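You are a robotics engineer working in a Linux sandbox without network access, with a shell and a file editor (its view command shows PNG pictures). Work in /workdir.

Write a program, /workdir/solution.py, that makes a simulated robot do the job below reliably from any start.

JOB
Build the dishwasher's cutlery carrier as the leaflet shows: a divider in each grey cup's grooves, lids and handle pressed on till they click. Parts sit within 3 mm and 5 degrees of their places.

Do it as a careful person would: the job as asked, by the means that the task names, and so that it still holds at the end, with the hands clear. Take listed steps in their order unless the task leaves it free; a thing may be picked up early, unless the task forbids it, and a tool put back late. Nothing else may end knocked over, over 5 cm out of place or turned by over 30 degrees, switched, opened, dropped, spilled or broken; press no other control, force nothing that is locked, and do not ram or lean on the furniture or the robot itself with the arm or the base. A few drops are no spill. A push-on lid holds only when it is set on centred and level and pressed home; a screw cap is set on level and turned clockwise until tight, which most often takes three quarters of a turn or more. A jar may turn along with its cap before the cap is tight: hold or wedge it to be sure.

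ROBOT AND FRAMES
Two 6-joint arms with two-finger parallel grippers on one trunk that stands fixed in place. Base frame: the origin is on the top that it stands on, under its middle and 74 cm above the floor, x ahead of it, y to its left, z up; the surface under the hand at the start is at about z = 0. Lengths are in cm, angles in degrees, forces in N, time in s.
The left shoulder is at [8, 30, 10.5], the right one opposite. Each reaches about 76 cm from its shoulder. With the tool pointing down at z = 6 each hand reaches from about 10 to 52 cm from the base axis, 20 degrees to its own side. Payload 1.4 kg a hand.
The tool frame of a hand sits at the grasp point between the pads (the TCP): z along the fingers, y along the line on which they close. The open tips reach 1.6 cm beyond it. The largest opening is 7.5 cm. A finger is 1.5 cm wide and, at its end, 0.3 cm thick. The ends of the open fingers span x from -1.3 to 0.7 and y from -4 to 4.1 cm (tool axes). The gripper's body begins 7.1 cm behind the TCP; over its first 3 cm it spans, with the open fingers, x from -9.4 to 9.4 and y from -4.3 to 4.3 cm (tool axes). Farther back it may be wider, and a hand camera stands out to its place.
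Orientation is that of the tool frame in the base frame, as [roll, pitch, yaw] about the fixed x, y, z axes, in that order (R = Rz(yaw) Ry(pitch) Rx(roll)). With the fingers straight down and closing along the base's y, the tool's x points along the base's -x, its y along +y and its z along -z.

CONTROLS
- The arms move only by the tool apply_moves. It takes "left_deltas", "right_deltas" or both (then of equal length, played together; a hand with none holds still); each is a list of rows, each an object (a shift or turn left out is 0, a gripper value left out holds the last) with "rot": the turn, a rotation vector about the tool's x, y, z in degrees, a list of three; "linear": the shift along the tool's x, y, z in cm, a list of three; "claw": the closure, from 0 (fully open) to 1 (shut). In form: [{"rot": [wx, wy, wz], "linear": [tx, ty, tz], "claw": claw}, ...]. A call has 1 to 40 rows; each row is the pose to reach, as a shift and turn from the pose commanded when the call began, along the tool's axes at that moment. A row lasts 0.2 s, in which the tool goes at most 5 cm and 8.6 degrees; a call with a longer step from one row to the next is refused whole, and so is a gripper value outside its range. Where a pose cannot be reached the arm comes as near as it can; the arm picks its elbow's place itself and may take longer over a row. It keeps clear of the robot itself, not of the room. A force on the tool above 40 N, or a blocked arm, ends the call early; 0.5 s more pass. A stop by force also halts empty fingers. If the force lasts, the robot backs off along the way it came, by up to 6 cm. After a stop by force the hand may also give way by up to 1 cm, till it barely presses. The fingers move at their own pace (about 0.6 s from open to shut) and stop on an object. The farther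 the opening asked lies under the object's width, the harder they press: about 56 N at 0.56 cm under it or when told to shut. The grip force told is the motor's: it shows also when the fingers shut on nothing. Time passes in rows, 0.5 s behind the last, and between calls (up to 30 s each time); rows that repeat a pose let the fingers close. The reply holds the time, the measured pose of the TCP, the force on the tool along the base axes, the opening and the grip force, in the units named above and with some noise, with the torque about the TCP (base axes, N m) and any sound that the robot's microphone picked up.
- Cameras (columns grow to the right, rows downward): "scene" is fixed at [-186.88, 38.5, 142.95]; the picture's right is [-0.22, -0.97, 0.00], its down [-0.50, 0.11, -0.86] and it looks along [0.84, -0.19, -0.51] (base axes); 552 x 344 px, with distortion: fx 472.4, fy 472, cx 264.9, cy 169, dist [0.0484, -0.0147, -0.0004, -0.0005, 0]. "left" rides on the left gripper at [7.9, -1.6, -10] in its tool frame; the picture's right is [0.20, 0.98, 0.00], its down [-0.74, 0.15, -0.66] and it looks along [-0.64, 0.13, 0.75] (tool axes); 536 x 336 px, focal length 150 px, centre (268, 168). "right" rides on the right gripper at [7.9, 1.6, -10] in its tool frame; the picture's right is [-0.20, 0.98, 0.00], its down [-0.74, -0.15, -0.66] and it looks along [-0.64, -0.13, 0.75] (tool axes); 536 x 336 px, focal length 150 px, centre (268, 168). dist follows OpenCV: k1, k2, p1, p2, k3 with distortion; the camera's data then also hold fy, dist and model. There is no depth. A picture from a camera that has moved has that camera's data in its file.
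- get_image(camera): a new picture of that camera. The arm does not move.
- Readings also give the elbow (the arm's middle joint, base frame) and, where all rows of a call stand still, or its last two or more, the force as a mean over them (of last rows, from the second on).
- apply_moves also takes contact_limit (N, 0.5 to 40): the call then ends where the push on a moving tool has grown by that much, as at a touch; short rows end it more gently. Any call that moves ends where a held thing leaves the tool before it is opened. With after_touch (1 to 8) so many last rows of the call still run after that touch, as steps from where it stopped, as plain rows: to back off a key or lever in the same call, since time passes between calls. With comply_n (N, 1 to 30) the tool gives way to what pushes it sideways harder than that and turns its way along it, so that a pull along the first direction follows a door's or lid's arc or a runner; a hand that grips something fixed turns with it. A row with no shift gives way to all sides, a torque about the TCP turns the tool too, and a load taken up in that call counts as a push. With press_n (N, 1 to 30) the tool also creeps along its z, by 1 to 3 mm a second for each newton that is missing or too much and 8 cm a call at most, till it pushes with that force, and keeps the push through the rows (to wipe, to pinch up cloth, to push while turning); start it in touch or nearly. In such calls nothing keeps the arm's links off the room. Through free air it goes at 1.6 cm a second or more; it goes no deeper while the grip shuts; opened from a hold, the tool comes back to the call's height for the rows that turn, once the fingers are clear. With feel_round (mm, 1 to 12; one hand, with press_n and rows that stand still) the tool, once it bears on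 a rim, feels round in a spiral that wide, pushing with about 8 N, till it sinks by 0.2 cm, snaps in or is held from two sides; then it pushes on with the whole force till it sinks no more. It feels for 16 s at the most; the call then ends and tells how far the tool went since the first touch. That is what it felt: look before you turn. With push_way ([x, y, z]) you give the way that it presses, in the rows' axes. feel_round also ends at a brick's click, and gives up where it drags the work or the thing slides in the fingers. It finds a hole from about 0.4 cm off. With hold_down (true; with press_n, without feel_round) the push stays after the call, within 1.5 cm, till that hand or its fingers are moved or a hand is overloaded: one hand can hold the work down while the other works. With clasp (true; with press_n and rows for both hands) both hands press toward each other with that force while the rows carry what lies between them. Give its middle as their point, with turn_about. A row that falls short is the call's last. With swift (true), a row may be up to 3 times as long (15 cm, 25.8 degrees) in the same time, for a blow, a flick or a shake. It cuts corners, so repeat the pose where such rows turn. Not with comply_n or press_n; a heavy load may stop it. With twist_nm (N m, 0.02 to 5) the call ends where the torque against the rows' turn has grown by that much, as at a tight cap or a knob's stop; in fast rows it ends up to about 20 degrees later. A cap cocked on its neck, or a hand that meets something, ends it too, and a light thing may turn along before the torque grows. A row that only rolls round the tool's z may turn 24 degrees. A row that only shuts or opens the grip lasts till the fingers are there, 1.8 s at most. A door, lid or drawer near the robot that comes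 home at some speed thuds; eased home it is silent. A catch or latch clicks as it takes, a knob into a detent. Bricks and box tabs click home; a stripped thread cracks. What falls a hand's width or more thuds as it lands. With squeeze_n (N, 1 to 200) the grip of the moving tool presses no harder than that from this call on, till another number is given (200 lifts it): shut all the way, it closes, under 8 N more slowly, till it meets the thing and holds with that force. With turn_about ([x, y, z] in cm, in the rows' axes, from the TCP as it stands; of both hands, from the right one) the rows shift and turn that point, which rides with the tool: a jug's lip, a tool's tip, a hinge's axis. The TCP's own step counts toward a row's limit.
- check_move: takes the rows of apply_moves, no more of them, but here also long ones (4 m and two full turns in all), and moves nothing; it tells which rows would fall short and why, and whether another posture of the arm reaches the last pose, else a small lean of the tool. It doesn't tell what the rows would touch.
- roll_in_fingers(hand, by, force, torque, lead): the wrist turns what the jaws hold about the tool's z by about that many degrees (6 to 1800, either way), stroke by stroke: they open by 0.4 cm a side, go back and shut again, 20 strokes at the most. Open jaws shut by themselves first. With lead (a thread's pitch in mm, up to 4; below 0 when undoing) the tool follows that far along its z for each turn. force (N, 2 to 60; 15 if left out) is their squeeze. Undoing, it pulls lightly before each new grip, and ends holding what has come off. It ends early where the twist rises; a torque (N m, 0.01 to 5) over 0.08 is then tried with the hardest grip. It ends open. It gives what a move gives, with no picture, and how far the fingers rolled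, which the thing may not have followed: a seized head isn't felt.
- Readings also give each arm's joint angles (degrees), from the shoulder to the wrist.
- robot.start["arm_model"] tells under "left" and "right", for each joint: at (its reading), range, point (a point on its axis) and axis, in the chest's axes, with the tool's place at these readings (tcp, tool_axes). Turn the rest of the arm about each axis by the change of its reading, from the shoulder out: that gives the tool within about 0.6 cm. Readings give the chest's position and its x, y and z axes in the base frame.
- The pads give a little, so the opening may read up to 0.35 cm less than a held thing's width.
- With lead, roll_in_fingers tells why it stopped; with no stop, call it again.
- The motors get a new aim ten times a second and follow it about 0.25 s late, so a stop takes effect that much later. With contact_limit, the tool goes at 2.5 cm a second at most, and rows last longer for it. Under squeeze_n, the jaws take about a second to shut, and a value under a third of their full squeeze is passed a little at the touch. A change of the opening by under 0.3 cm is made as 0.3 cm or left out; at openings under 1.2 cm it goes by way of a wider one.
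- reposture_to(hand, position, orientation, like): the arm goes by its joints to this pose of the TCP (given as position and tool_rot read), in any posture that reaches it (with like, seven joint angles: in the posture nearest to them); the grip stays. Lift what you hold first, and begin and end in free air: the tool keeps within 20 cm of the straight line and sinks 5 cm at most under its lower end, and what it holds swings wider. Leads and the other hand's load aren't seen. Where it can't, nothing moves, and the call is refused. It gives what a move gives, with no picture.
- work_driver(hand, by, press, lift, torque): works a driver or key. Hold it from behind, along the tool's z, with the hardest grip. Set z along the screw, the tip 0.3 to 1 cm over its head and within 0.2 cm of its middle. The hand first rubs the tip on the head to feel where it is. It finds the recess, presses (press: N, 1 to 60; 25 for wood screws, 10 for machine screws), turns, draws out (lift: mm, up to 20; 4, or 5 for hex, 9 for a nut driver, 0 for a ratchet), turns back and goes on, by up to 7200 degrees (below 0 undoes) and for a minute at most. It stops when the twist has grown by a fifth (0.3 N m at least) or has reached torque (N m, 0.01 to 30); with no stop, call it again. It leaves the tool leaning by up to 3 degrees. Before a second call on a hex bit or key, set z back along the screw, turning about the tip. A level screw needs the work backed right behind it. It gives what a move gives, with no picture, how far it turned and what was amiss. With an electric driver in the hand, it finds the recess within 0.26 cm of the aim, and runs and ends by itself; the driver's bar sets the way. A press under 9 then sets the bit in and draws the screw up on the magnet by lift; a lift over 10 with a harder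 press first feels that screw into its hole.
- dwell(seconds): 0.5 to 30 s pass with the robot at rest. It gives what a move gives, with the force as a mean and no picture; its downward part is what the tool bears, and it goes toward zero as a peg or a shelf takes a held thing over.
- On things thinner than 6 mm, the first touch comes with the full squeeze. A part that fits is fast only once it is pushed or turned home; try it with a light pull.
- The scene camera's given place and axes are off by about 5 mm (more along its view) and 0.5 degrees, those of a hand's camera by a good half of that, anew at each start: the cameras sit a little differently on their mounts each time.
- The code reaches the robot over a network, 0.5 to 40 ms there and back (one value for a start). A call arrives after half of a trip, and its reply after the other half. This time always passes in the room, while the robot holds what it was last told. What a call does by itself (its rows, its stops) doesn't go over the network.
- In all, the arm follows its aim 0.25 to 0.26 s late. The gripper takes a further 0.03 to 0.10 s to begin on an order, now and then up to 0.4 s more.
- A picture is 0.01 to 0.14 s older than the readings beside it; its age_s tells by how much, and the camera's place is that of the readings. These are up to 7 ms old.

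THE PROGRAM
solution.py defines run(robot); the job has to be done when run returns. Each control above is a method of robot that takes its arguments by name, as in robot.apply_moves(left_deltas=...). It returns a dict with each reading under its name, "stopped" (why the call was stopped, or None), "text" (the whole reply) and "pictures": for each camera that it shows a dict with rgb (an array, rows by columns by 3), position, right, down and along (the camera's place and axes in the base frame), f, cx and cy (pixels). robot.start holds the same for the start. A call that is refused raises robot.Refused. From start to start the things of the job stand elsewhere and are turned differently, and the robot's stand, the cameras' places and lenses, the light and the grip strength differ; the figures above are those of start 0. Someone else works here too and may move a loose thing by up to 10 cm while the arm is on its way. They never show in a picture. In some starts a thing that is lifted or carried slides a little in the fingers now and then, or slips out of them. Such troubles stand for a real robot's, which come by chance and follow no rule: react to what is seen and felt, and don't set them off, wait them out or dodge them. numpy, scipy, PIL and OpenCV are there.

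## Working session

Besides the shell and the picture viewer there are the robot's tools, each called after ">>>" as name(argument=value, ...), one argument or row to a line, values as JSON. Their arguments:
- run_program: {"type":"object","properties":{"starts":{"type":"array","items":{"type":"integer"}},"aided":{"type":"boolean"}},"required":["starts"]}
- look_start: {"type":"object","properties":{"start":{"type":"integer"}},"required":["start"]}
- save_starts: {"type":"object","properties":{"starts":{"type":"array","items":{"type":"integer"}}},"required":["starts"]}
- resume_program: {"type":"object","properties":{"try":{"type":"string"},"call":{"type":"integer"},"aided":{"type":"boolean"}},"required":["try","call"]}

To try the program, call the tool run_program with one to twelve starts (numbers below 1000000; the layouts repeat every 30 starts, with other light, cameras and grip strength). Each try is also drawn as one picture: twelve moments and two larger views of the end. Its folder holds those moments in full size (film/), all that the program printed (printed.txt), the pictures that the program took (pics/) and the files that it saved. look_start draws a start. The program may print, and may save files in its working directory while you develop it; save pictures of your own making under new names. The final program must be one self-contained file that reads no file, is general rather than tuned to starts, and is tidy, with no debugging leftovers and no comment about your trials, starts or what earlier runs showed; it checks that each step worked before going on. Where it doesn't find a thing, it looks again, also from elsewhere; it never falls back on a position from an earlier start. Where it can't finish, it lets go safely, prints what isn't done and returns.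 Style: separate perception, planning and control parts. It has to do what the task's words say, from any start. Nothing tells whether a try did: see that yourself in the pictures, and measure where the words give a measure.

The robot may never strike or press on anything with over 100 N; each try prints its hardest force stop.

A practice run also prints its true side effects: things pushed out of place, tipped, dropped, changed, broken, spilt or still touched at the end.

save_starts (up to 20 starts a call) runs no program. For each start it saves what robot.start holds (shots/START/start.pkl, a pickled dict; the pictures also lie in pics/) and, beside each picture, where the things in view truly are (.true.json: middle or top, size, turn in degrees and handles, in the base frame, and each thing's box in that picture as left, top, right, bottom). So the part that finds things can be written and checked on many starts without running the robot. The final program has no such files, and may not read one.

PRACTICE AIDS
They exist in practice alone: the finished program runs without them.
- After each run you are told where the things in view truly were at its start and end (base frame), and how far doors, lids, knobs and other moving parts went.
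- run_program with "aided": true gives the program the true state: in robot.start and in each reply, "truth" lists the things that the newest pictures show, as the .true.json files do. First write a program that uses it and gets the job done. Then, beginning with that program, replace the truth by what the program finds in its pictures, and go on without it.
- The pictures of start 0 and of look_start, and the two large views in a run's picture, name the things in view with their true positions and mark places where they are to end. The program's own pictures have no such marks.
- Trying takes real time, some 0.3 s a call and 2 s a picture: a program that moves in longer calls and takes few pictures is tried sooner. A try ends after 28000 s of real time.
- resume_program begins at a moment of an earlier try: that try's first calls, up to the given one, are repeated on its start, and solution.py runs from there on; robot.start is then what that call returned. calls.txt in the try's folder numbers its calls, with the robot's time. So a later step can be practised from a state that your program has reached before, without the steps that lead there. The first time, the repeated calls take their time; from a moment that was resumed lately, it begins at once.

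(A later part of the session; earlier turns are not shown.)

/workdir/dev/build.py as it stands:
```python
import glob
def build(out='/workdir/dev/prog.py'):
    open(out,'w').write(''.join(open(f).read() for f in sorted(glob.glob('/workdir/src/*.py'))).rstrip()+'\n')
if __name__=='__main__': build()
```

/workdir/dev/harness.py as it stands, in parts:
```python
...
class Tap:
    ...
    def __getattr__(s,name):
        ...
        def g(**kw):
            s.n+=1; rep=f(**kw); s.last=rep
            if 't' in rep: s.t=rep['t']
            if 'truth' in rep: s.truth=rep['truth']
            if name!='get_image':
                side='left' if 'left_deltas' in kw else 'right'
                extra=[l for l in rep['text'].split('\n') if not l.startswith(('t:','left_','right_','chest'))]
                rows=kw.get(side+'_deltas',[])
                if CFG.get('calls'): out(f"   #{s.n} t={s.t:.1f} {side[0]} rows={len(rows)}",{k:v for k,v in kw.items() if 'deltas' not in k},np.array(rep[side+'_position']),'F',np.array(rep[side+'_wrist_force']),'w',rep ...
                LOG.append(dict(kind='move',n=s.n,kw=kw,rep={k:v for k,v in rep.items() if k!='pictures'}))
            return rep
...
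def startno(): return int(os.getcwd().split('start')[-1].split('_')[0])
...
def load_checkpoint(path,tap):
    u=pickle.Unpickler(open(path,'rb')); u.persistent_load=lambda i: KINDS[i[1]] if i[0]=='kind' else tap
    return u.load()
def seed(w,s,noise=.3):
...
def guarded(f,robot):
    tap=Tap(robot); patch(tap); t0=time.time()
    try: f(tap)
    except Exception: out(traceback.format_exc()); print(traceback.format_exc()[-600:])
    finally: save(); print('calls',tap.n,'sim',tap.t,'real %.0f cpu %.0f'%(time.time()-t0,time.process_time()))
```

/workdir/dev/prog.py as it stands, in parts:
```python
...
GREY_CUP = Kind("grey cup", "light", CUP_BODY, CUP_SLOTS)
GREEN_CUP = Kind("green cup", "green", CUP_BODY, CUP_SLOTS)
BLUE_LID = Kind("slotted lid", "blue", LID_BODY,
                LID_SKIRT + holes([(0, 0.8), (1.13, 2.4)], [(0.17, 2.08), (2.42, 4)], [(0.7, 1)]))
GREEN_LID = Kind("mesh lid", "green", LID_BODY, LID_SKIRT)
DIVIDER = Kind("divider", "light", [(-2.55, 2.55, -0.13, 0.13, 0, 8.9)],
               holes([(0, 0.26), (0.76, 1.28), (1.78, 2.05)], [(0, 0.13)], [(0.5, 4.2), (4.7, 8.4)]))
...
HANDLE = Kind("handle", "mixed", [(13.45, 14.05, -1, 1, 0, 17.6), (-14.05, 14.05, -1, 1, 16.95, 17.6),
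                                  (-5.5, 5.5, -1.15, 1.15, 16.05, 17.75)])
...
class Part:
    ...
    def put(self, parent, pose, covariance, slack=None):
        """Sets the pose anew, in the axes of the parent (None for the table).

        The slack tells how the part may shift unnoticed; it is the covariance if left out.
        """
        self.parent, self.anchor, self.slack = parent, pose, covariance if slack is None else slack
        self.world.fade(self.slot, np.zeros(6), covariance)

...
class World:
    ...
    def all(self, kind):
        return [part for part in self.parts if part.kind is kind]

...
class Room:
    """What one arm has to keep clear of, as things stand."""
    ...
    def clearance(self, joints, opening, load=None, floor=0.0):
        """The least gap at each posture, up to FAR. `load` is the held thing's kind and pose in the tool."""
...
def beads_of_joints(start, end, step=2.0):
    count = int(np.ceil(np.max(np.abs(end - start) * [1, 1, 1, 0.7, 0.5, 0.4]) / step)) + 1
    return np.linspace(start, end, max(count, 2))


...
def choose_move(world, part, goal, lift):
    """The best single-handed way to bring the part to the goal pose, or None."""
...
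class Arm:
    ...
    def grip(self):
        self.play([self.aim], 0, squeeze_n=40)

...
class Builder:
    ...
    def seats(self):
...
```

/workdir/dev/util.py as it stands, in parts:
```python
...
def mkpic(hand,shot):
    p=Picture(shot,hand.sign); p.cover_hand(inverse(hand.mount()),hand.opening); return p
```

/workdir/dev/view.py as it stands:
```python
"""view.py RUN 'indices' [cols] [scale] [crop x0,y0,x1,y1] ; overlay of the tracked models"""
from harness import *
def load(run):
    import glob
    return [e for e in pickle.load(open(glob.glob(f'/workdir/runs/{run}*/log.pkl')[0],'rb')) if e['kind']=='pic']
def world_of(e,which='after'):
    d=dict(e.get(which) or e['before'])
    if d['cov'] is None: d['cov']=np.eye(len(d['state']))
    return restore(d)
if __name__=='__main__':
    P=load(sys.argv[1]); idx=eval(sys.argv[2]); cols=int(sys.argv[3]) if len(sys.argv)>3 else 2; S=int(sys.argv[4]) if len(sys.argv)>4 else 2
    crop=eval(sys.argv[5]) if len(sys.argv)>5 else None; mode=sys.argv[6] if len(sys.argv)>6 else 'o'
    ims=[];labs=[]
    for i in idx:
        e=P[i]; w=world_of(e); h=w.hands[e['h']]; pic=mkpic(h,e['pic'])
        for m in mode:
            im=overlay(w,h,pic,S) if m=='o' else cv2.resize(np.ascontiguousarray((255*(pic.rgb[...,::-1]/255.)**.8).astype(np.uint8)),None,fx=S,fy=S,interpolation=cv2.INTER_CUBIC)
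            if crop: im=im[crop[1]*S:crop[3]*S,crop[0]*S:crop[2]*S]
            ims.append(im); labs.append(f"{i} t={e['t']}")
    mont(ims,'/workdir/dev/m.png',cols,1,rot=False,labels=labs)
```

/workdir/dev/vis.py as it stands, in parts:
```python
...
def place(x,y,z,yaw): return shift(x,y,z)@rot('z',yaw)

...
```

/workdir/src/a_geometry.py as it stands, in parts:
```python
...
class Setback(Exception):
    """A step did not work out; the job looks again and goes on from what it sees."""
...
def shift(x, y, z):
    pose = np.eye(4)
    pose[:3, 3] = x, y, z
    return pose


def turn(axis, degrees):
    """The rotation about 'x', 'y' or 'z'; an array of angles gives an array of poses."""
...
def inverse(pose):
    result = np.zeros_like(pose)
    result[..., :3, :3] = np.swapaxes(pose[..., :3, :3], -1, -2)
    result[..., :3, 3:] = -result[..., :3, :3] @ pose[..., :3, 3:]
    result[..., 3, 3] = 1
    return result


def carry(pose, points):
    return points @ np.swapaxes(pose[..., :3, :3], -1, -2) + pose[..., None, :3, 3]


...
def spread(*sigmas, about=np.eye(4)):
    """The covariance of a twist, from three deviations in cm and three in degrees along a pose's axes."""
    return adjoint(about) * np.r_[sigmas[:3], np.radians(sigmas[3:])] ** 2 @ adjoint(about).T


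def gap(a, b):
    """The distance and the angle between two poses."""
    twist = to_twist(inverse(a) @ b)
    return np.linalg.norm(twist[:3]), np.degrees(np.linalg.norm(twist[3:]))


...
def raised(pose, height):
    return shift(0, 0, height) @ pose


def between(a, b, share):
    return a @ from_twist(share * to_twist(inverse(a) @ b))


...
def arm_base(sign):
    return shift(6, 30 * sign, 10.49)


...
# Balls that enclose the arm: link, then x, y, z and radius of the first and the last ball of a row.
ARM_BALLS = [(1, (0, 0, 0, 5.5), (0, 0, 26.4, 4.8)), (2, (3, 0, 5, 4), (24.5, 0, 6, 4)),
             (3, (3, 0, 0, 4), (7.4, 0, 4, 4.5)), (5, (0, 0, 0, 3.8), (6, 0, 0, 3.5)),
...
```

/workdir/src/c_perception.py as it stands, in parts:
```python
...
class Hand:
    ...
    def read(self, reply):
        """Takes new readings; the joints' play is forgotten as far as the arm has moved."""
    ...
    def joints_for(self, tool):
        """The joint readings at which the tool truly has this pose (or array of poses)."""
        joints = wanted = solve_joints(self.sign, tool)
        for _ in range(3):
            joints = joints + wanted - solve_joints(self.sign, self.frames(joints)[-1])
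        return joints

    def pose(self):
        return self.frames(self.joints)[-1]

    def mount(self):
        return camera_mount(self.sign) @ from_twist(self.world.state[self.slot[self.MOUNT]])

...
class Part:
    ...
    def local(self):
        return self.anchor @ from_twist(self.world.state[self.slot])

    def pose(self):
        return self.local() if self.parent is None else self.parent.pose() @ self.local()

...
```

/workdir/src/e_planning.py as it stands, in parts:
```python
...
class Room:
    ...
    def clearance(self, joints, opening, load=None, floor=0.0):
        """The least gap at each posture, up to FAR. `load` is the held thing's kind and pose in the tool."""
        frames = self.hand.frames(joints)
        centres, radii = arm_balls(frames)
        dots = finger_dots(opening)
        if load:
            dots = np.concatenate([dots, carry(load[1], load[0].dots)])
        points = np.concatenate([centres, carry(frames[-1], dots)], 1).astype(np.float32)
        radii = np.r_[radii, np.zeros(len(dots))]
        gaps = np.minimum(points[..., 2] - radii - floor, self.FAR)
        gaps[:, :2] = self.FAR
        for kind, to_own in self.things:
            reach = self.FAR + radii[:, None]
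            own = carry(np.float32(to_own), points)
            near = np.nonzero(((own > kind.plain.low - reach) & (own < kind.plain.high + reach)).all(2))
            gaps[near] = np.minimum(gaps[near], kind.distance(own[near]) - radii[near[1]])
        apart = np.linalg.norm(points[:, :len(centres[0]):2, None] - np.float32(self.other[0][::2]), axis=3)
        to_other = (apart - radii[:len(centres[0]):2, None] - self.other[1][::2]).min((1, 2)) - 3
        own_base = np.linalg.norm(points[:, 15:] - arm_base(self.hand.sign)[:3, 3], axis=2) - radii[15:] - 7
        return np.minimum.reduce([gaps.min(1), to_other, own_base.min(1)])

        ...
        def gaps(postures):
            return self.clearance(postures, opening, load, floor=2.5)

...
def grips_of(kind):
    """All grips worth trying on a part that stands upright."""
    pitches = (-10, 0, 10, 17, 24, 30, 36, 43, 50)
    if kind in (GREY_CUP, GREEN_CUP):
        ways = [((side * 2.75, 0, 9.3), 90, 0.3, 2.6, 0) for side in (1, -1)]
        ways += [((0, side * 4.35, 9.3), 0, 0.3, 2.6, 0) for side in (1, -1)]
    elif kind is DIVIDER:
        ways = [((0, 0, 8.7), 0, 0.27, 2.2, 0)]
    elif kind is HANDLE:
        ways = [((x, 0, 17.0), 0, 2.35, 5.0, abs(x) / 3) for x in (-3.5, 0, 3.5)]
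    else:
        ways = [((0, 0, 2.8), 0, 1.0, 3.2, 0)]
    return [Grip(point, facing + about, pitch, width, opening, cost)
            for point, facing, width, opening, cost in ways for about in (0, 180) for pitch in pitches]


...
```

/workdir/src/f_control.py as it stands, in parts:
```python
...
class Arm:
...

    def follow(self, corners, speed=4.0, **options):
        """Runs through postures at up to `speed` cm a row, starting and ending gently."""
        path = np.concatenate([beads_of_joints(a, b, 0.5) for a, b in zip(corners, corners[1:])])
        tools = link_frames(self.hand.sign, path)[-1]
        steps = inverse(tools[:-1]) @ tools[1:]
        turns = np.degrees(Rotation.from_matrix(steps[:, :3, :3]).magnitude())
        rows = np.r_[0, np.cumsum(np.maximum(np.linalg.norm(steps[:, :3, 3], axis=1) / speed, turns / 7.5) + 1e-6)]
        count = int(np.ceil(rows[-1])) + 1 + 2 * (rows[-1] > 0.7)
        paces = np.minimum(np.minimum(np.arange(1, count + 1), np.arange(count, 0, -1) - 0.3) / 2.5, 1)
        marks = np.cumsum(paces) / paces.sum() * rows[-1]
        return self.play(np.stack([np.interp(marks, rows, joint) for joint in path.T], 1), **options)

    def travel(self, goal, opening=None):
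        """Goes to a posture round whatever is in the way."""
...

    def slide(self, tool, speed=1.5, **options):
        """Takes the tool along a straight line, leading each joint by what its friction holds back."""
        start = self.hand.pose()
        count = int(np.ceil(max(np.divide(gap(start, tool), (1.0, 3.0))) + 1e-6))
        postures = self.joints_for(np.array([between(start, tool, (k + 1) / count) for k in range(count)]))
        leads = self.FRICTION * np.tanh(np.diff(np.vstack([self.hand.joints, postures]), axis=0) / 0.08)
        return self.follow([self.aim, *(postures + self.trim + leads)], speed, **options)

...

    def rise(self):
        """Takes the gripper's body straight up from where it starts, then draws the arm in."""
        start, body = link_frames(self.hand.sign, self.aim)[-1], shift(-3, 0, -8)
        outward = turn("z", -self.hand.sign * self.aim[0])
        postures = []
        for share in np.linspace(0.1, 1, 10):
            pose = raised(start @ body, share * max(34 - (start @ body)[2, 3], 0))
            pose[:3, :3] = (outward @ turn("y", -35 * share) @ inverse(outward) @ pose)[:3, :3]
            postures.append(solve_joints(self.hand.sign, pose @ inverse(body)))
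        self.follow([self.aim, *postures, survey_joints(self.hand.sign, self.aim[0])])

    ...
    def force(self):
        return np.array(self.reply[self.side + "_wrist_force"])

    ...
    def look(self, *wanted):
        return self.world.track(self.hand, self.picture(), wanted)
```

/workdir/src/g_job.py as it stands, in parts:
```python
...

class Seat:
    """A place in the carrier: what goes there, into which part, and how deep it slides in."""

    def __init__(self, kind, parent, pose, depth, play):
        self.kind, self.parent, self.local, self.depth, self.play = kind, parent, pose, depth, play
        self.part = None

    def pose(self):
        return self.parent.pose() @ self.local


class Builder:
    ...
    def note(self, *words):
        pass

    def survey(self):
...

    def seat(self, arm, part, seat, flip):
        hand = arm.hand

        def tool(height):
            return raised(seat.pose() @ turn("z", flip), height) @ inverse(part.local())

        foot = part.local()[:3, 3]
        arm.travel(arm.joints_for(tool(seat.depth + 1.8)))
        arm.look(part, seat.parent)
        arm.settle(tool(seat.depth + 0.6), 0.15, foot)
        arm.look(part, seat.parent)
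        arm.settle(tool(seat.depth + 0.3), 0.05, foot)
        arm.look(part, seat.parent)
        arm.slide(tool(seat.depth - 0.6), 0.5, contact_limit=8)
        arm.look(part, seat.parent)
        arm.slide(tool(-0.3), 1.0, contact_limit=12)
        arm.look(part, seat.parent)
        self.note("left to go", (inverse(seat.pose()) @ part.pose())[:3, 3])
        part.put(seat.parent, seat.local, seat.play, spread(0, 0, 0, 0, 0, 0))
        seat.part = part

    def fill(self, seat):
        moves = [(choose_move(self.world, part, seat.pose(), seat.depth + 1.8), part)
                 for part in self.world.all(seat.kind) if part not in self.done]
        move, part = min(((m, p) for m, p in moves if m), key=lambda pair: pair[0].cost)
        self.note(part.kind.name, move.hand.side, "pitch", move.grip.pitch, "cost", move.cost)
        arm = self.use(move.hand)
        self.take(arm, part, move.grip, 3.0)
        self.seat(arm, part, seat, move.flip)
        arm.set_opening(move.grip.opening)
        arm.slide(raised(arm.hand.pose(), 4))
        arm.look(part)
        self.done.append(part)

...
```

View /workdir/dev/m.png

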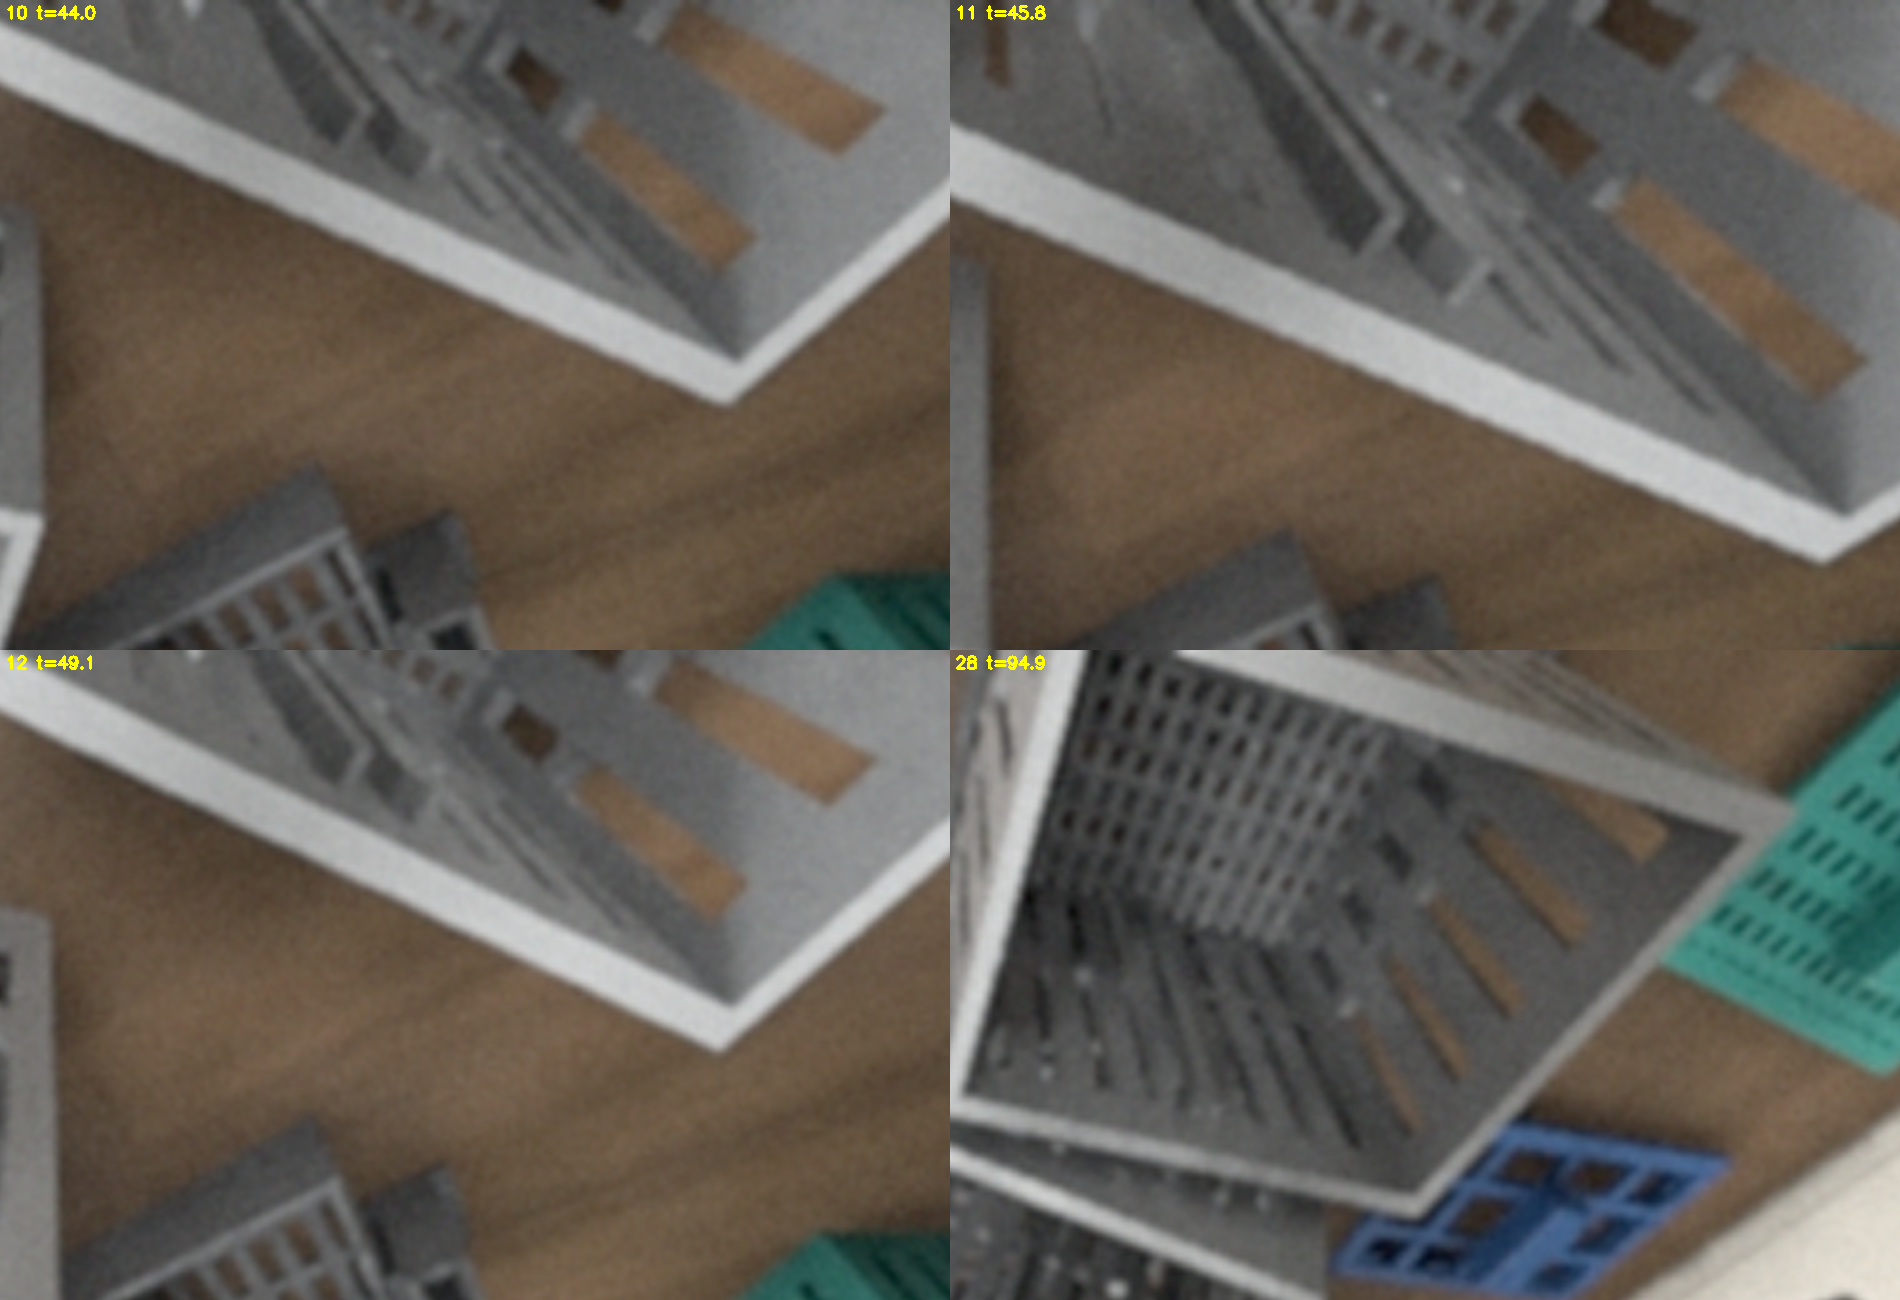

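```bash
cd /workdir/dev; cat > /tmp/rib.py <<'E'
import sys; sys.path.insert(0,'/workdir/dev')
from view import *
P=load('007_start18')
for i,pts in ((11,[(363,50.4),(380.4,60)]),(10,[(280+345/5,147/5),(280+420/5,180/5)])):
    e=P[i]; w=world_of(e); h=w.hands[e['h']]; pic=mkpic(h,e['pic'])
    cup=w.all(GREY_CUP)[2]; C=inverse(cup.pose())@h.pose()@h.mount()
    print('eye',C[:3,3])
    for u,v in pts:
        d=C[:3,:3]@np.r_[(np.array([u,v])-.5-pic.centre)/pic.focal,1]
        for x in (2.6,-2.6):
            t=(x-C[0,3])/d[0]; print(C[:3,3]+t*d,end=' ')
        print()
    if i==11:
      for u,v in ((368.6,43.2),(387.4,52.4)):
        d=C[:3,:3]@np.r_[(np.array([u,v])-.5-pic.centre)/pic.focal,1]
        for z in (8.5,9,9.3): t=(z-C[2,3])/d[2]; print(C[:3,3]+t*d,end=' ')
        print()
E
python3 /tmp/rib.py; for s in 0 14 4; do tail -25 ../runs/007_start$s/trace.txt | grep -v "^   #" | head -12 | cut -c1-200; done
```

```text
eye [-1.14  4.31 16.11]
[ 2.6  14.39 35.05] [-2.6   0.35  8.68] 
[ 2.6  16.39 34.48] [-2.6  -0.43  8.91] 
[-2.38  0.24  8.5 ] [-2.3   0.51  9.  ] [-2.25  0.67  9.3 ] 
[-2.39 -0.72  8.5 ] [-2.3  -0.39  9.  ] [-2.26 -0.19  9.3 ] 
eye [-1.08  4.43 18.76]
[ 2.6  14.36 43.27] [-2.6   0.31  8.61] 
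[ 2.6  16.65 43.49] [-2.6  -0.64  8.52] 
  pic8 #21 t=34.0 r jump 0.06 0.20  others 0.75 0.81 0.74 0.68 0.81 0.75
CHECKPOINT 22 
[38.4 #22] grey cup left pitch 17 cost 1.77
Traceback (most recent call last):
  File "/workdir/dev/harness.py", line 83, in guarded
    try: f(tap)
         ~^^^^^
  File "solution.py", line 9, in main
    b.fill(seat)
    ~~~~~~^^^^^^
  File "/workdir/dev/prog.py", line 1089, in fill
    self.take(arm, part, move.grip, 3.0)
CHECKPOINT 22 
[38.2 #22] grey cup left pitch 17 cost 2.19
Traceback (most recent call last):
  File "/workdir/dev/harness.py", line 83, in guarded
    try: f(tap)
         ~^^^^^
  File "solution.py", line 9, in main
    b.fill(seat)
    ~~~~~~^^^^^^
  File "/workdir/dev/prog.py", line 1089, in fill
    self.take(arm, part, move.grip, 3.0)
[45.9 #29] width 0.24
  pic12 #31 t=47.6 l jump 0.06 0.13  grey_cup2:0.69/420/0.77 e=[ 0.13 -0.17  0.03] -0.4 tilt 0.7/1 others 0.64 0.77 0.80 0.00 0.00
Traceback (most recent call last):
  File "/workdir/dev/harness.py", line 83, in guarded
    try: f(tap)
         ~^^^^^
  File "solution.py", line 9, in main
    b.fill(seat)
    ~~~~~~^^^^^^
  File "/workdir/dev/prog.py", line 1090, in fill
    self.seat(arm, part, seat, move.flip)
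```

```bash
cd /workdir/dev; cat > /tmp/r.py <<'E'
import sys; sys.path.insert(0,'/workdir/dev')
from harness import *
for s in (0,14):
    b=load_checkpoint(f'/workdir/runs/007_start{s}/ck_22.pkl',None); w=b.world
    seat=next(b.seats())
    m,p=min(((m,p) for p in w.all(GREY_CUP) for m in [choose_move(w,p,seat.pose(),4.3)] if m),key=lambda x:x[0].cost)
    h=m.hand; goal=h.joints_for(raised(p.pose()@m.grip.pose,4.5)); R=Room(w,h)
    print(h.joints,goal); path=beads_of_joints(h.joints,goal)
    print(R.clearance(path,7.5,None,2.5)); print(R.clearance(path,2.6,None,2.5))
E
python3 /tmp/r.py
```

```text
[-24.75 -24.13  92.56  81.57  90.32   0.21] [ 94.72 -23.52 119.01  69.01  84.56 -13.22]
[1.49 1.43 1.37 1.31 1.25 1.19 1.14 1.08 1.03 0.98 0.93 0.88 0.84 0.8  0.76 0.72 0.69 0.65 0.62 0.6  0.58 0.56 0.54 0.53 0.52 0.51 0.5  0.5  0.51 0.51 0.52 0.53 0.55 0.56 0.59 0.61 0.64 0.67 0.7
 0.73 0.77 0.81 0.86 0.9  0.95 1.   1.05 1.1  1.16 1.22 1.27 1.33 1.39 1.46 1.52 1.59 1.65 1.72 1.78 1.49 1.3 ]
[1.49 1.43 1.37 1.31 1.25 1.19 1.14 1.08 1.03 0.98 0.93 0.88 0.84 0.8  0.76 0.72 0.69 0.65 0.62 0.6  0.58 0.56 0.54 0.53 0.52 0.51 0.5  0.5  0.51 0.51 0.52 0.53 0.55 0.56 0.59 0.61 0.64 0.67 0.7
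 0.73 0.77 0.81 0.86 0.9  0.95 1.   1.05 1.1  1.16 1.22 1.27 1.33 1.39 1.46 1.52 1.59 1.65 1.72 1.78 1.49 1.3 ]
[-24.8  -24.39  93.29  81.1   90.    -0.17] [ 9.12  9.93 89.67 61.96 95.02 10.65]
[2.24 2.17 2.11 2.04 1.97 1.91 1.84 1.78 1.71 1.65 1.59 1.52 1.46 1.4  1.34 1.28 1.23 1.17 1.11]
[2.24 2.17 2.11 2.04 1.97 1.91 1.84 1.78 1.71 1.65 1.59 1.52 1.46 1.4  1.34 1.28 1.23 1.17 1.11]
```

```bash
cd /workdir; python3 - <<'E'
p='/workdir/src/a_geometry.py'; s=open(p).read()
s=s.replace("[(1, (0, 0, 0, 5.5), (0, 0, 26.4, 4.8))","[(1, (0, 0, 7, 5), (0, 0, 26.4, 4.8))")
open(p,'w').write(s)
p='/workdir/src/e_planning.py'; s=open(p).read()
s=s.replace("        gaps[:, :2] = self.FAR\n","")
s=s.replace("""        ways = [((side * 2.75, 0, 9.3), 90, 0.3, 2.6, 0) for side in (1, -1)]
        ways += [((0, side * 4.35, 9.3), 0, 0.3, 2.6, 0) for side in (1, -1)]""","""        ways = [((side * 2.75, y, 9.3), 90, 0.3, 2.6, 0) for side in (1, -1) for y in (-2, 2)]
        ways += [((0, side * 4.35, 9.3), 0, 0.3, 2.6, 0.3) for side in (1, -1)]""")
open(p,'w').write(s)
p='/workdir/src/f_control.py'; s=open(p).read()
a=s.index("    def slide("); b=s.index("    def rise(")
s=s[:a]+'''    def slide(self, *tools, speed=1.5, **options):
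        """Takes the tool along straight lines, leading each joint by what its friction holds back."""
        corners = [self.aim]
        last, joints = self.hand.pose(), self.hand.joints
        for tool in tools:
            count = int(np.ceil(max(np.divide(gap(last, tool), (1.0, 3.0))) + 1e-6))
            postures = self.joints_for(np.array([between(last, tool, (k + 1) / count) for k in range(count)]))
            leads = self.FRICTION * np.tanh(np.diff(np.vstack([joints, postures]), axis=0) / 0.08)
            corners += list(postures + self.trim + leads)
            last, joints = tool, postures[-1]
        return self.follow(corners, speed, **options)

    def settle(self, tool, within=0.1, point=np.zeros(3), tries=3):
        """Slides to a pose and corrects till a point of the tool lies that near its place."""
        for _ in range(tries):
            if not self.slide(tool):
                raise Setback(f"the {self.side} hand met something")
            self.trim = np.clip(self.trim + 0.5 * (self.joints_for(tool) - self.hand.joints), -1.5, 1.5)
            miss = carry(self.hand.pose(), point[None])[0] - carry(tool, point[None])[0]
            if np.linalg.norm(miss * [1, 1, 0.7]) < within and gap(self.hand.pose(), tool)[1] < 0.7:
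                break

'''+s[b:]
s=s.replace("def follow(self, corners, speed=4.0, **options):","def follow(self, corners, speed=4.0, **options):").replace("turns / 7.5)","turns / min(7.5, 4 * speed))")
open(p,'w').write(s)
p='/workdir/src/g_job.py'; s=open(p).read()
a=s.index("    def seat("); b=s.index("    def fill(")
s=s[:a]+'''    def seat(self, arm, part, seat, flip, corner):
        hand = arm.hand
        half, leans, dip, back, over = ENTRIES[part.kind]
        tip = shift(*(np.array(corner) * half), 0)

        def tool(height, toward=(0, 0), leaning=(0, 0)):
            lean = np.array(corner) * leans * leaning
            pose = tip @ shift(*(np.array(corner) * toward), height) @ turn("y", lean[0]) @ turn("x", -lean[1]) @ inverse(tip)
            return seat.pose() @ pose @ turn("z", flip) @ inverse(part.local())

        def left():
            return (inverse(seat.pose()) @ part.pose())[:3, 3]

        foot = (part.local() @ turn("z", flip) @ tip)[:3, 3]
        arm.travel(arm.joints_for(tool(seat.depth + 1.5, (0.7 * (part.kind in (GREY_CUP, GREEN_CUP)), 0), (1, 1))))
        arm.look(part, seat.parent)
        arm.settle(tool(seat.depth + 0.4, -back, (1, 1)), 0.2, foot)
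        arm.look(part, seat.parent)
        arm.settle(tool(seat.depth + 0.3, -back, (1, 1)), 0.15, foot)
        low = seat.depth - dip
        arm.slide(tool(low, -back, (1, 1)), tool(low, (-back[0], over[1]), (1, 1)), tool(low, (-back[0], over[1]), (1, 0)),
                  tool(low, (over[0], 0), (1, 0)), tool(low, (over[0], 0)), tool(low - 0.3, (0, 0)), speed=0.4)
        arm.look(part, seat.parent)
        self.note("entered?", left())
        if seat.depth > 5:
            arm.slide(tool(seat.depth - 2.2), speed=0.4)
            arm.look(part, seat.parent)
            self.note("groove?", left())
        if seat.depth > 1:
            arm.slide(tool(-0.3), speed=1.0, contact_limit=12)
            arm.look(part, seat.parent)
            self.note("left to go", left())
        if part.kind in (BLUE_LID, GREEN_LID, HANDLE):
            for k in range(1, 7):
                arm.slide(tool(-0.4 * k), speed=0.4)
                self.note("press", left(), arm.force(), arm.aim - hand.joints)
                if "click" in arm.reply["text"] or arm.force()[2] > 28:
                    break
            arm.slide(tool(0))
            arm.look(part, seat.parent)
        part.put(seat.parent, seat.local, seat.play, spread(0, 0, 0, 0, 0, 0))
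        seat.part = part

'''+s[b:]
s=s.replace("self.seat(arm, part, seat, move.flip)","""way = -np.sign(seat.pose()[1, 0])
        outward = inverse(seat.pose())[:2, :2] @ (seat.pose()[:2, 3] - arm_base(arm.hand.sign)[:2, 3])
        corner = (way if seat.kind in (GREY_CUP, GREEN_CUP) else -np.sign(outward[0]), -np.sign(outward[1]))
        self.note("corner", corner, outward)
        self.seat(arm, part, seat, move.flip, corner)""")
s=s.replace('''

class Seat:''','''
CUP_ENTRY = np.array([2.9, 4.5]), np.array([8, 5]), 0.5, np.array([0.25, 0.35]), np.array([0.3, 0.25])
LID_ENTRY = np.array([2.55, 4.15]), np.array([7, 4.5]), 0.4, np.array([0.35, 0.35]), np.array([0.25, 0.25])
ENTRIES = {GREY_CUP: CUP_ENTRY, GREEN_CUP: CUP_ENTRY, BLUE_LID: LID_ENTRY, GREEN_LID: LID_ENTRY,
           DIVIDER: (np.array([2.55, 0]), np.array([8, 0]), 0.45, np.array([0.35, 0]), np.array([0.25, 0])),
           HANDLE: (np.array([13.75, 0]), np.array([1.5, 0]), 0.6, np.array([0.0, 0]), np.array([0.0, 0]))}


class Seat:''',1)
open(p,'w').write(s)
E
python3 dev/build.py
sed -i "s/if not l.startswith(('t:','left_','right_','chest'))/if not l.startswith(('t:','left_','right_','chest')) and 'joints allow' not in l/" dev/harness.py
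cat > solution.py <<'E'
import sys; sys.path.insert(0,'/workdir/dev')
from harness import *
CFG['calls']=1
def main(tap):
    b=Builder(tap); seed(b.world,startno()); b.done=[]
    b.survey()
    for k,seat in enumerate(b.seats()):
        b.fill(seat)
def run(robot): guarded(main,robot)
E
```

```text
(no output)
```

>>> run_program(
  starts=[0,4,14,18],
  aided=true,
)

```text
start 0: the program ran to its end; ended at 110 s after 74 calls; force stops 0; side effects: cb cup2 is still touched; picture: runs/008_start0/film.png
truly, at the start (base frame, cm): carrier frame middle [20.3, -8.7, 1.8], turned -86.0 degrees; cutlery cup middle [7.6, 9.5, 5.0], turned -107.0 degrees; divider middle [26.8, -32.7, 5.7], turned 1.0 degrees; cutlery cup middle [35.9, 23.6, 5.0], turned 95.0 degrees; divider middle [34.6, -32.6, 5.7], turned 1.0 degrees; cutlery cup middle [17.6, 25.2, 5.0], turned 44.0 degrees; divider middle [42.4, -32.5, 5.7], turned 1.0 degrees; small-parts cup middle [38.3, 12.2, 5.0], turned 118.0 degrees; slotted lid middle [32.6, -23.2, 1.3], turned -93.0 degrees; slotted lid middle [38.0, -6.2, 1.3], turned -104.0 degrees; slotted lid middle [34.7, -15.1, 1.3], turned -92.0 degrees; mesh lid middle [35.9, 2.7, 1.3], turned -87.0 degrees; carrier handle middle [30.7, -42.8, 10.1], turned -4.0 degrees; divider stand middle [34.6, -32.6, 1.5], turned 1.0 degrees; hot handle middle [33.9, 34.0, 1.3], turned -70.0 degrees; dome nut middle [41.4, 39.0, 1.1], turned -90.0 degrees
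truly, at the end (base frame, cm): carrier frame middle [20.5, -8.9, 1.8], turned -85.0 degrees; cutlery cup middle [19.7, 0.4, 5.4], turned -85.0 degrees; divider middle [26.8, -32.7, 5.7], turned 1.0 degrees; cutlery cup middle [20.3, -5.8, 5.4], turned 95.0 degrees; divider middle [34.6, -32.6, 5.7], turned 1.0 degrees; cutlery cup middle [17.6, 25.2, 7.9], turned 45.0 degrees; divider middle [42.4, -32.5, 5.7], turned 1.0 degrees; small-parts cup middle [38.3, 12.2, 5.0], turned 118.0 degrees; slotted lid middle [32.6, -23.2, 1.3], turned -93.0 degrees; slotted lid middle [38.0, -6.2, 1.3], turned -104.0 degrees; slotted lid middle [34.7, -15.1, 1.3], turned -92.0 degrees; mesh lid middle [35.9, 2.7, 1.3], turned -87.0 degrees; carrier handle middle [30.7, -42.8, 10.1], turned -4.0 degrees; bonnet nut middle [17.4, 35.0, 0.8], turned -90.0 degrees; bell cover middle [24.9, 35.0, 1.4], turned -90.0 degrees; hot handle middle [33.9, 34.0, 1.3], turned -70.0 degrees
seat)
    ~~~~~~^^^^^^
  File "/workdir/dev/prog.py", line 1122, in fill
    self.seat(arm, part, seat, move.flip, corner)
    ~~~~~~~~~^^^^^^^^^^^^^^^^^^^^^^^^^^^^^^^^^^^^
  File "/workdir/dev/prog.py", line 1082, in seat
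    arm.travel(arm.joints_for(tool(seat.depth + 1.5, (0.7 * (part.kind in (GREY_CUP, GREEN_CUP)), 0), (1, 1))))
               ~~~~~~~~~~~~~~^^^^^^^^^^^^^^^^^^^^^^^^^^^^^^^^^^^^^^^^^^^^^^^^^^^^^^^^^^^^^^^^^^^^^^^^^^^^^^^^^
  File "/workdir/dev/prog.py", line 938, in joints_for
    raise Setback(f"out of the {self.side} arm's reach")
prog.Setback: out of the left arm's reach

calls 74 sim 109.9 real 166 cpu 8

start 4: the program ran to its end; ended at 137 s after 95 calls; force stops 0; side effects: cb cup3 is still touched; picture: runs/008_start4/film.png
truly, at the start (base frame, cm): carrier frame middle [17.1, -2.6, 1.8], turned 113.0 degrees; cutlery cup middle [15.6, 19.9, 5.0], turned 24.0 degrees; divider middle [26.0, -23.3, 5.7], turned 14.0 degrees; cutlery cup middle [40.4, 33.5, 5.0], turned -98.0 degrees; divider middle [33.5, -21.4, 5.7], turned 13.0 degrees; cutlery cup middle [27.8, 28.5, 5.0], turned -135.0 degrees; divider middle [41.1, -19.3, 5.7], turned 13.0 degrees; small-parts cup middle [42.7, 22.7, 5.0], turned -177.0 degrees; slotted lid middle [33.3, -10.8, 1.3], turned -74.0 degrees; slotted lid middle [41.3, 4.2, 1.3], turned -98.0 degrees; slotted lid middle [41.3, -3.6, 1.3], turned -110.0 degrees; mesh lid middle [38.0, 12.3, 1.3], turned -78.0 degrees; carrier handle middle [37.6, -32.2, 10.2], turned 23.0 degrees; divider stand middle [33.6, -21.3, 1.5], turned 13.0 degrees; handle stand middle [37.3, -31.6, 1.7], turned 23.0 degrees; hot handle middle [38.9, 44.0, 1.3], turned -70.0 degrees
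truly, at the end (base frame, cm): carrier frame middle [17.1, -2.8, 1.8], turned 113.0 degrees; cutlery cup middle [18.3, -5.6, 5.4], turned -67.0 degrees; divider middle [26.0, -23.3, 5.7], turned 14.0 degrees; cutlery cup middle [15.9, 0.1, 5.4], turned 113.0 degrees; divider middle [33.5, -21.4, 5.7], turned 13.0 degrees; cutlery cup middle [13.4, 5.8, 5.4], turned 113.0 degrees; divider middle [41.1, -19.3, 5.7], turned 13.0 degrees; small-parts cup middle [42.6, 22.7, 7.8], turned -177.0 degrees; slotted lid middle [33.3, -10.8, 1.3], turned -74.0 degrees; slotted lid middle [41.3, 4.2, 1.3], turned -98.0 degrees; slotted lid middle [41.3, -3.6, 1.3], turned -110.0 degrees; mesh lid middle [38.0, 12.3, 1.3], turned -78.0 degrees; carrier handle middle [37.3, -31.6, 10.1], turned 23.0 degrees; hot handle middle [38.9, 44.0, 1.3], turned -70.0 degrees; filter housing middle [25.4, -52.0, 6.0], turned -90.0 degrees; bell cover middle [29.9, 45.0, 1.4], turned -90.0 degrees
seat)
    ~~~~~~^^^^^^
  File "/workdir/dev/prog.py", line 1122, in fill
    self.seat(arm, part, seat, move.flip, corner)
    ~~~~~~~~~^^^^^^^^^^^^^^^^^^^^^^^^^^^^^^^^^^^^
  File "/workdir/dev/prog.py", line 1082, in seat
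    arm.travel(arm.joints_for(tool(seat.depth + 1.5, (0.7 * (part.kind in (GREY_CUP, GREEN_CUP)), 0), (1, 1))))
               ~~~~~~~~~~~~~~^^^^^^^^^^^^^^^^^^^^^^^^^^^^^^^^^^^^^^^^^^^^^^^^^^^^^^^^^^^^^^^^^^^^^^^^^^^^^^^^^
  File "/workdir/dev/prog.py", line 938, in joints_for
    raise Setback(f"out of the {self.side} arm's reach")
prog.Setback: out of the left arm's reach

calls 95 sim 136.7 real 213 cpu 9

start 14: the program ran to its end; ended at 108 s after 76 calls; force stops 0; side effects: cb cup2 is still touched; picture: runs/008_start14/film.png
truly, at the start (base frame, cm): carrier frame middle [22.9, -12.8, 1.8], turned 62.0 degrees; cutlery cup middle [27.7, 15.8, 5.0], turned 173.0 degrees; divider middle [28.5, -34.7, 5.7], turned 2.0 degrees; cutlery cup middle [40.7, 22.4, 5.0], turned -87.0 degrees; divider middle [36.3, -34.4, 5.7], turned 2.0 degrees; cutlery cup middle [15.4, 20.5, 5.0], turned -166.0 degrees; divider middle [44.1, -34.1, 5.7], turned 2.0 degrees; small-parts cup middle [42.4, 12.6, 5.0], turned 110.0 degrees; slotted lid middle [41.6, -24.4, 1.3], turned -82.0 degrees; slotted lid middle [43.2, -6.2, 1.3], turned -86.0 degrees; slotted lid middle [42.5, -15.6, 1.3], turned -85.0 degrees; mesh lid middle [41.1, 1.6, 1.3], turned -89.0 degrees; carrier handle middle [33.3, -45.1, 10.1], turned 3.0 degrees; bell cover middle [29.9, 35.0, 1.4], turned -90.0 degrees; divider stand middle [36.3, -34.4, 1.5], turned 2.0 degrees; hot handle middle [38.9, 34.0, 1.3], turned -70.0 degrees
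truly, at the end (base frame, cm): carrier frame middle [22.7, -12.8, 1.8], turned 62.0 degrees; cutlery cup middle [24.2, -10.0, 5.4], turned 62.0 degrees; divider middle [28.5, -34.7, 5.7], turned 2.0 degrees; cutlery cup middle [27.1, -4.6, 5.4], turned -118.0 degrees; divider middle [36.3, -34.4, 5.7], turned 2.0 degrees; cutlery cup middle [15.3, 20.5, 7.9], turned -165.0 degrees; divider middle [44.1, -34.1, 5.7], turned 2.0 degrees; small-parts cup middle [42.4, 12.6, 5.0], turned 110.0 degrees; slotted lid middle [41.6, -24.4, 1.3], turned -82.0 degrees; slotted lid middle [43.2, -6.2, 1.3], turned -86.0 degrees; slotted lid middle [42.5, -15.6, 1.3], turned -85.0 degrees; mesh lid middle [41.1, 1.6, 1.3], turned -89.0 degrees; carrier handle middle [33.3, -45.1, 10.1], turned 3.0 degrees; bonnet nut middle [22.4, 35.0, 0.8], turned -90.0 degrees; bell cover middle [29.9, 35.0, 1.4], turned -90.0 degrees; bell cover middle [29.9, 43.5, 1.4], turned -90.0 degrees
seat)
    ~~~~~~^^^^^^
  File "/workdir/dev/prog.py", line 1122, in fill
    self.seat(arm, part, seat, move.flip, corner)
    ~~~~~~~~~^^^^^^^^^^^^^^^^^^^^^^^^^^^^^^^^^^^^
  File "/workdir/dev/prog.py", line 1082, in seat
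    arm.travel(arm.joints_for(tool(seat.depth + 1.5, (0.7 * (part.kind in (GREY_CUP, GREEN_CUP)), 0), (1, 1))))
               ~~~~~~~~~~~~~~^^^^^^^^^^^^^^^^^^^^^^^^^^^^^^^^^^^^^^^^^^^^^^^^^^^^^^^^^^^^^^^^^^^^^^^^^^^^^^^^^
  File "/workdir/dev/prog.py", line 938, in joints_for
    raise Setback(f"out of the {self.side} arm's reach")
prog.Setback: out of the left arm's reach

calls 76 sim 108.0 real 165 cpu 8

start 18: the program ran to its end; ended at 133 s after 99 calls; force stops 0; side effects: cb cup3 is still touched; picture: runs/008_start18/film.png
truly, at the start (base frame, cm): carrier frame middle [26.8, 0.7, 1.8], turned -85.0 degrees; cutlery cup middle [13.3, 4.2, 5.0], turned -137.0 degrees; divider middle [24.6, -22.7, 5.7], turned -1.0 degrees; cutlery cup middle [29.7, 34.8, 5.0], turned 169.0 degrees; divider middle [32.4, -22.8, 5.7], turned -1.0 degrees; cutlery cup middle [9.8, 15.9, 5.0], turned 127.0 degrees; divider middle [40.2, -22.9, 5.7], turned -1.0 degrees; small-parts cup middle [37.2, 23.4, 5.0], turned -124.0 degrees; slotted lid middle [40.0, -14.4, 1.3], turned -83.0 degrees; slotted lid middle [42.6, 3.8, 1.3], turned -81.0 degrees; slotted lid middle [40.1, -5.4, 1.3], turned -95.0 degrees; mesh lid middle [42.6, 13.3, 1.3], turned -91.0 degrees; carrier handle middle [27.0, -33.0, 10.1], turned 10.0 degrees; divider stand middle [32.4, -22.8, 1.5], turned -1.0 degrees; handle stand middle [27.1, -33.1, 1.7], turned 10.0 degrees; hot handle middle [38.9, 44.0, 1.3], turned -70.0 degrees
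truly, at the end (base frame, cm): carrier frame middle [27.1, 0.6, 1.8], turned -84.0 degrees; cutlery cup middle [26.2, 10.0, 5.4], turned -84.0 degrees; divider middle [24.6, -22.7, 5.7], turned -1.0 degrees; cutlery cup middle [26.8, 3.8, 5.4], turned 95.0 degrees; divider middle [32.4, -22.8, 5.7], turned -1.0 degrees; cutlery cup middle [27.4, -2.4, 5.4], turned 95.0 degrees; divider middle [40.2, -22.9, 5.7], turned -1.0 degrees; small-parts cup middle [37.2, 23.3, 7.8], turned -124.0 degrees; slotted lid middle [40.0, -14.4, 1.3], turned -83.0 degrees; mesh lid middle [42.6, 13.3, 1.3], turned -91.0 degrees; carrier handle middle [27.0, -33.2, 10.1], turned 10.0 degrees; filter housing middle [25.4, -52.0, 6.0], turned -90.0 degrees; hot handle middle [38.9, 44.0, 1.3], turned -70.0 degrees; filter housing middle [15.4, -52.0, 6.0], turned -90.0 degrees; handle stand middle [27.1, -33.1, 1.7], turned 10.0 degrees; filter housing middle [35.4, -52.0, 6.0], turned -90.0 degrees
seat)
    ~~~~~~^^^^^^
  File "/workdir/dev/prog.py", line 1122, in fill
    self.seat(arm, part, seat, move.flip, corner)
    ~~~~~~~~~^^^^^^^^^^^^^^^^^^^^^^^^^^^^^^^^^^^^
  File "/workdir/dev/prog.py", line 1082, in seat
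    arm.travel(arm.joints_for(tool(seat.depth + 1.5, (0.7 * (part.kind in (GREY_CUP, GREEN_CUP)), 0), (1, 1))))
               ~~~~~~~~~~~~~~^^^^^^^^^^^^^^^^^^^^^^^^^^^^^^^^^^^^^^^^^^^^^^^^^^^^^^^^^^^^^^^^^^^^^^^^^^^^^^^^^
  File "/workdir/dev/prog.py", line 938, in joints_for
    raise Setback(f"out of the {self.side} arm's reach")
prog.Setback: out of the left arm's reach

calls 99 sim 133.2 real 207 cpu 10
```

```bash
cd /workdir; grep -h "entered\|left to go\|pitch" runs/008_*/trace.txt | cut -c1-120; grep -A32 "grey cup left" runs/008_start14/trace.txt | tail -42 | head -34| cut -c1-230
```

```text
[38.2 #22] grey cup left pitch 17 cost 2.05
[62.3 #38] entered? [-0.12 -0.04  1.55]
[64.2 #40] left to go [-0.09 -0.1   0.05]
[67.8 #43] grey cup left pitch 17 cost 2.62
[92.8 #60] entered? [-0.01 -0.05  1.9 ]
[94.8 #62] left to go [ 0.06 -0.08  0.19]
[98.3 #65] grey cup left pitch 17 cost 3.21
[38.0 #22] grey cup left pitch 17 cost 1.72
[62.9 #40] entered? [-0.01  0.    1.58]
[65.0 #42] left to go [-0.02 -0.04  0.02]
[68.1 #45] grey cup left pitch 17 cost 2.47
[92.3 #62] entered? [ 0.   -0.08  1.63]
[94.3 #64] left to go [0.   0.14 0.12]
[97.3 #67] grey cup left pitch 17 cost 3.32
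[38.3 #22] grey cup left pitch 17 cost 1.85
[59.7 #39] entered? [0.04 0.1  1.65]
[61.7 #41] left to go [0.06 0.08 0.03]
[65.0 #44] grey cup left pitch 17 cost 2.23
[88.4 #61] entered? [-0.   -0.1   1.84]
[90.3 #63] left to go [-0.01 -0.11  0.02]
[93.3 #66] grey cup left pitch 17 cost 2.42
[116.5 #85] entered? [ 0.03 -0.1   1.58]
[118.4 #87] left to go [-0.   -0.13  0.06]
[121.4 #90] green cup left pitch 17 cost 3.05
[38.3 #22] grey cup left pitch 17 cost 2.20
[59.4 #38] entered? [0.08 0.06 1.7 ]
[61.4 #40] left to go [ 0.05  0.04 -0.02]
[64.7 #43] grey cup left pitch 17 cost 2.49
[90.9 #59] entered? [0.04 0.07 1.72]
[92.9 #61] left to go [ 0.02 -0.   -0.03]
[95.9 #64] grey cup left pitch 17 cost 2.89
[120.2 #81] entered? [0.03 0.17 1.62]
[122.1 #83] left to go [0.03 0.05 0.01]
[125.8 #86] green cup left pitch 17 cost 1.98
   #57 t=85.8 l rows=5 {} [19.41 -9.51 13.71] F [-0.8 -2.4 -0.7] w 0.22 
   #58 t=86.8 l rows=2 {} [19.37 -9.57 14.04] F [-1.   2.7 -2.1] w 0.22 
  pic23 #59 t=86.8 l jump 0.05 0.09  grey_cup0:0.72/277/0.67 e=[-0.08 -0.33 -0.1 ] -0.5 tilt 9.2/9 frame0:0.77/139/0.20 e=[0.1  0.01 0.03] -0.1 tilt 0.1/0 others 0.46 0.79 0.75 0.80
   #60 t=87.9 l rows=2 {} [19.59 -9.55 13.82] F [-0.1 -1.1 -0.3] w 0.22 
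   #61 t=92.3 l rows=19 {} [20.49 -8.92 12.31] F [ 0.5 -0.9  0.2] w 0.22 
  pic24 #62 t=92.3 l jump 0.18 0.23  grey_cup0:0.72/245/0.61 e=[ 0.22 -0.18  0.01] -0.3 tilt 0.2/0 frame0:0.76/141/0.25 e=[ 0.2  -0.09  0.03] -0.1 tilt 0.1/0 others 0.79 0.81 0.79 0.78
[92.3 #62] entered? [ 0.   -0.08  1.63]
   #63 t=94.3 l rows=6 {'contact_limit': 12} [20.33 -8.95 10.74] F [-0.3  0.5  0.9] w 0.22 
  pic25 #64 t=94.3 l jump 0.13 0.17  grey_cup0:0.77/262/0.51 e=[ 0.03 -0.07 -0.  ] -0.2 tilt 0.3/1 frame0:0.64/163/0.24 e=[ 0.2  -0.09  0.03] -0.1 tilt 0.1/0 others 0.39 0.81 0.79 0.79
[94.3 #64] left to go [0.   0.14 0.12]
   #65 t=95.6 l rows=2 {} [20.38 -8.94 10.67] F [ 0.6  0.2 -0.1] w 2.63 
   #66 t=97.3 l rows=6 {} [20.37 -8.86 14.79] F [-0.4  0.6 -1.3] w 2.63 
  pic26 #67 t=97.3 l jump 0.15 0.11  grey_cup0:0.76/207/0.71 e=[ 0.18 -0.19 -0.02] -0.3 tilt 0.0/0 others 0.74 0.79 0.84 0.82 0.78
[97.3 #67] grey cup left pitch 17 cost 3.32
   #68 t=100.8 l rows=12 {} [17.88 22.72 14.1 ] F [-0.2  1.  -0.3] w 2.63 
  pic27 #69 t=100.8 l jump 0.12 0.35  grey_cup2:0.80/276/0.96 e=[ 0.16 -0.02  0.01] 0.3 tilt 0.0/0 others 0.72 0.77 0.72 0.77 0.66
   #70 t=102.5 l rows=5 {} [17.73 22.69 12.2 ] F [ 0.7 -0.8 -0.5] w 2.63 
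  pic28 #71 t=102.5 l jump 0.03 0.18  grey_cup2:0.79/299/0.93 e=[ 0.16 -0.02  0.01] 0.3 tilt 0.0/0 others 0.75 0.73 0.67 0.77 0.00
   #72 t=104.2 l rows=5 {} [17.81 22.8   9.62] F [0.  0.6 0.2] w 2.63 
  pic29 #73 t=104.2 l jump 0.01 0.06  grey_cup2:0.78/306/0.88 e=[ 0.16 -0.01  0.  ] 0.3 tilt 0.0/0 others 0.74 0.73 0.74 0.00 0.85
   #74 t=106.2 l rows=1 {'squeeze_n': 40} [17.79 22.75  9.57] F [0.9 0.1 1.2] w 0.22 
[106.2 #74] width 0.22
   #75 t=108.0 l rows=6 {} [17.77 22.73 12.45] F [-0.5  0.3 -1.5] w 0.22 
  pic30 #76 t=108.0 l jump 0.05 0.18  grey_cup2:0.78/339/0.66 e=[ 0.2  -0.03  0.02] -0.5 tilt 0.3/0 others 0.77 0.76 0.76 0.75 0.00
[108.0 #76] corner (np.float64(-1.0), np.float64(1.0)) [-32.94 -35.14]
Traceback (most recent call last):
  File "/workdir/dev/harness.py", line 83, in guarded
    try: f(tap)
         ~^^^^^
  File "solution.py", line 8, in main
    b.fill(seat)
    ~~~~~~^^^^^^
  File "/workdir/dev/prog.py", line 1122, in fill
    self.seat(arm, part, seat, move.flip, corner)
```

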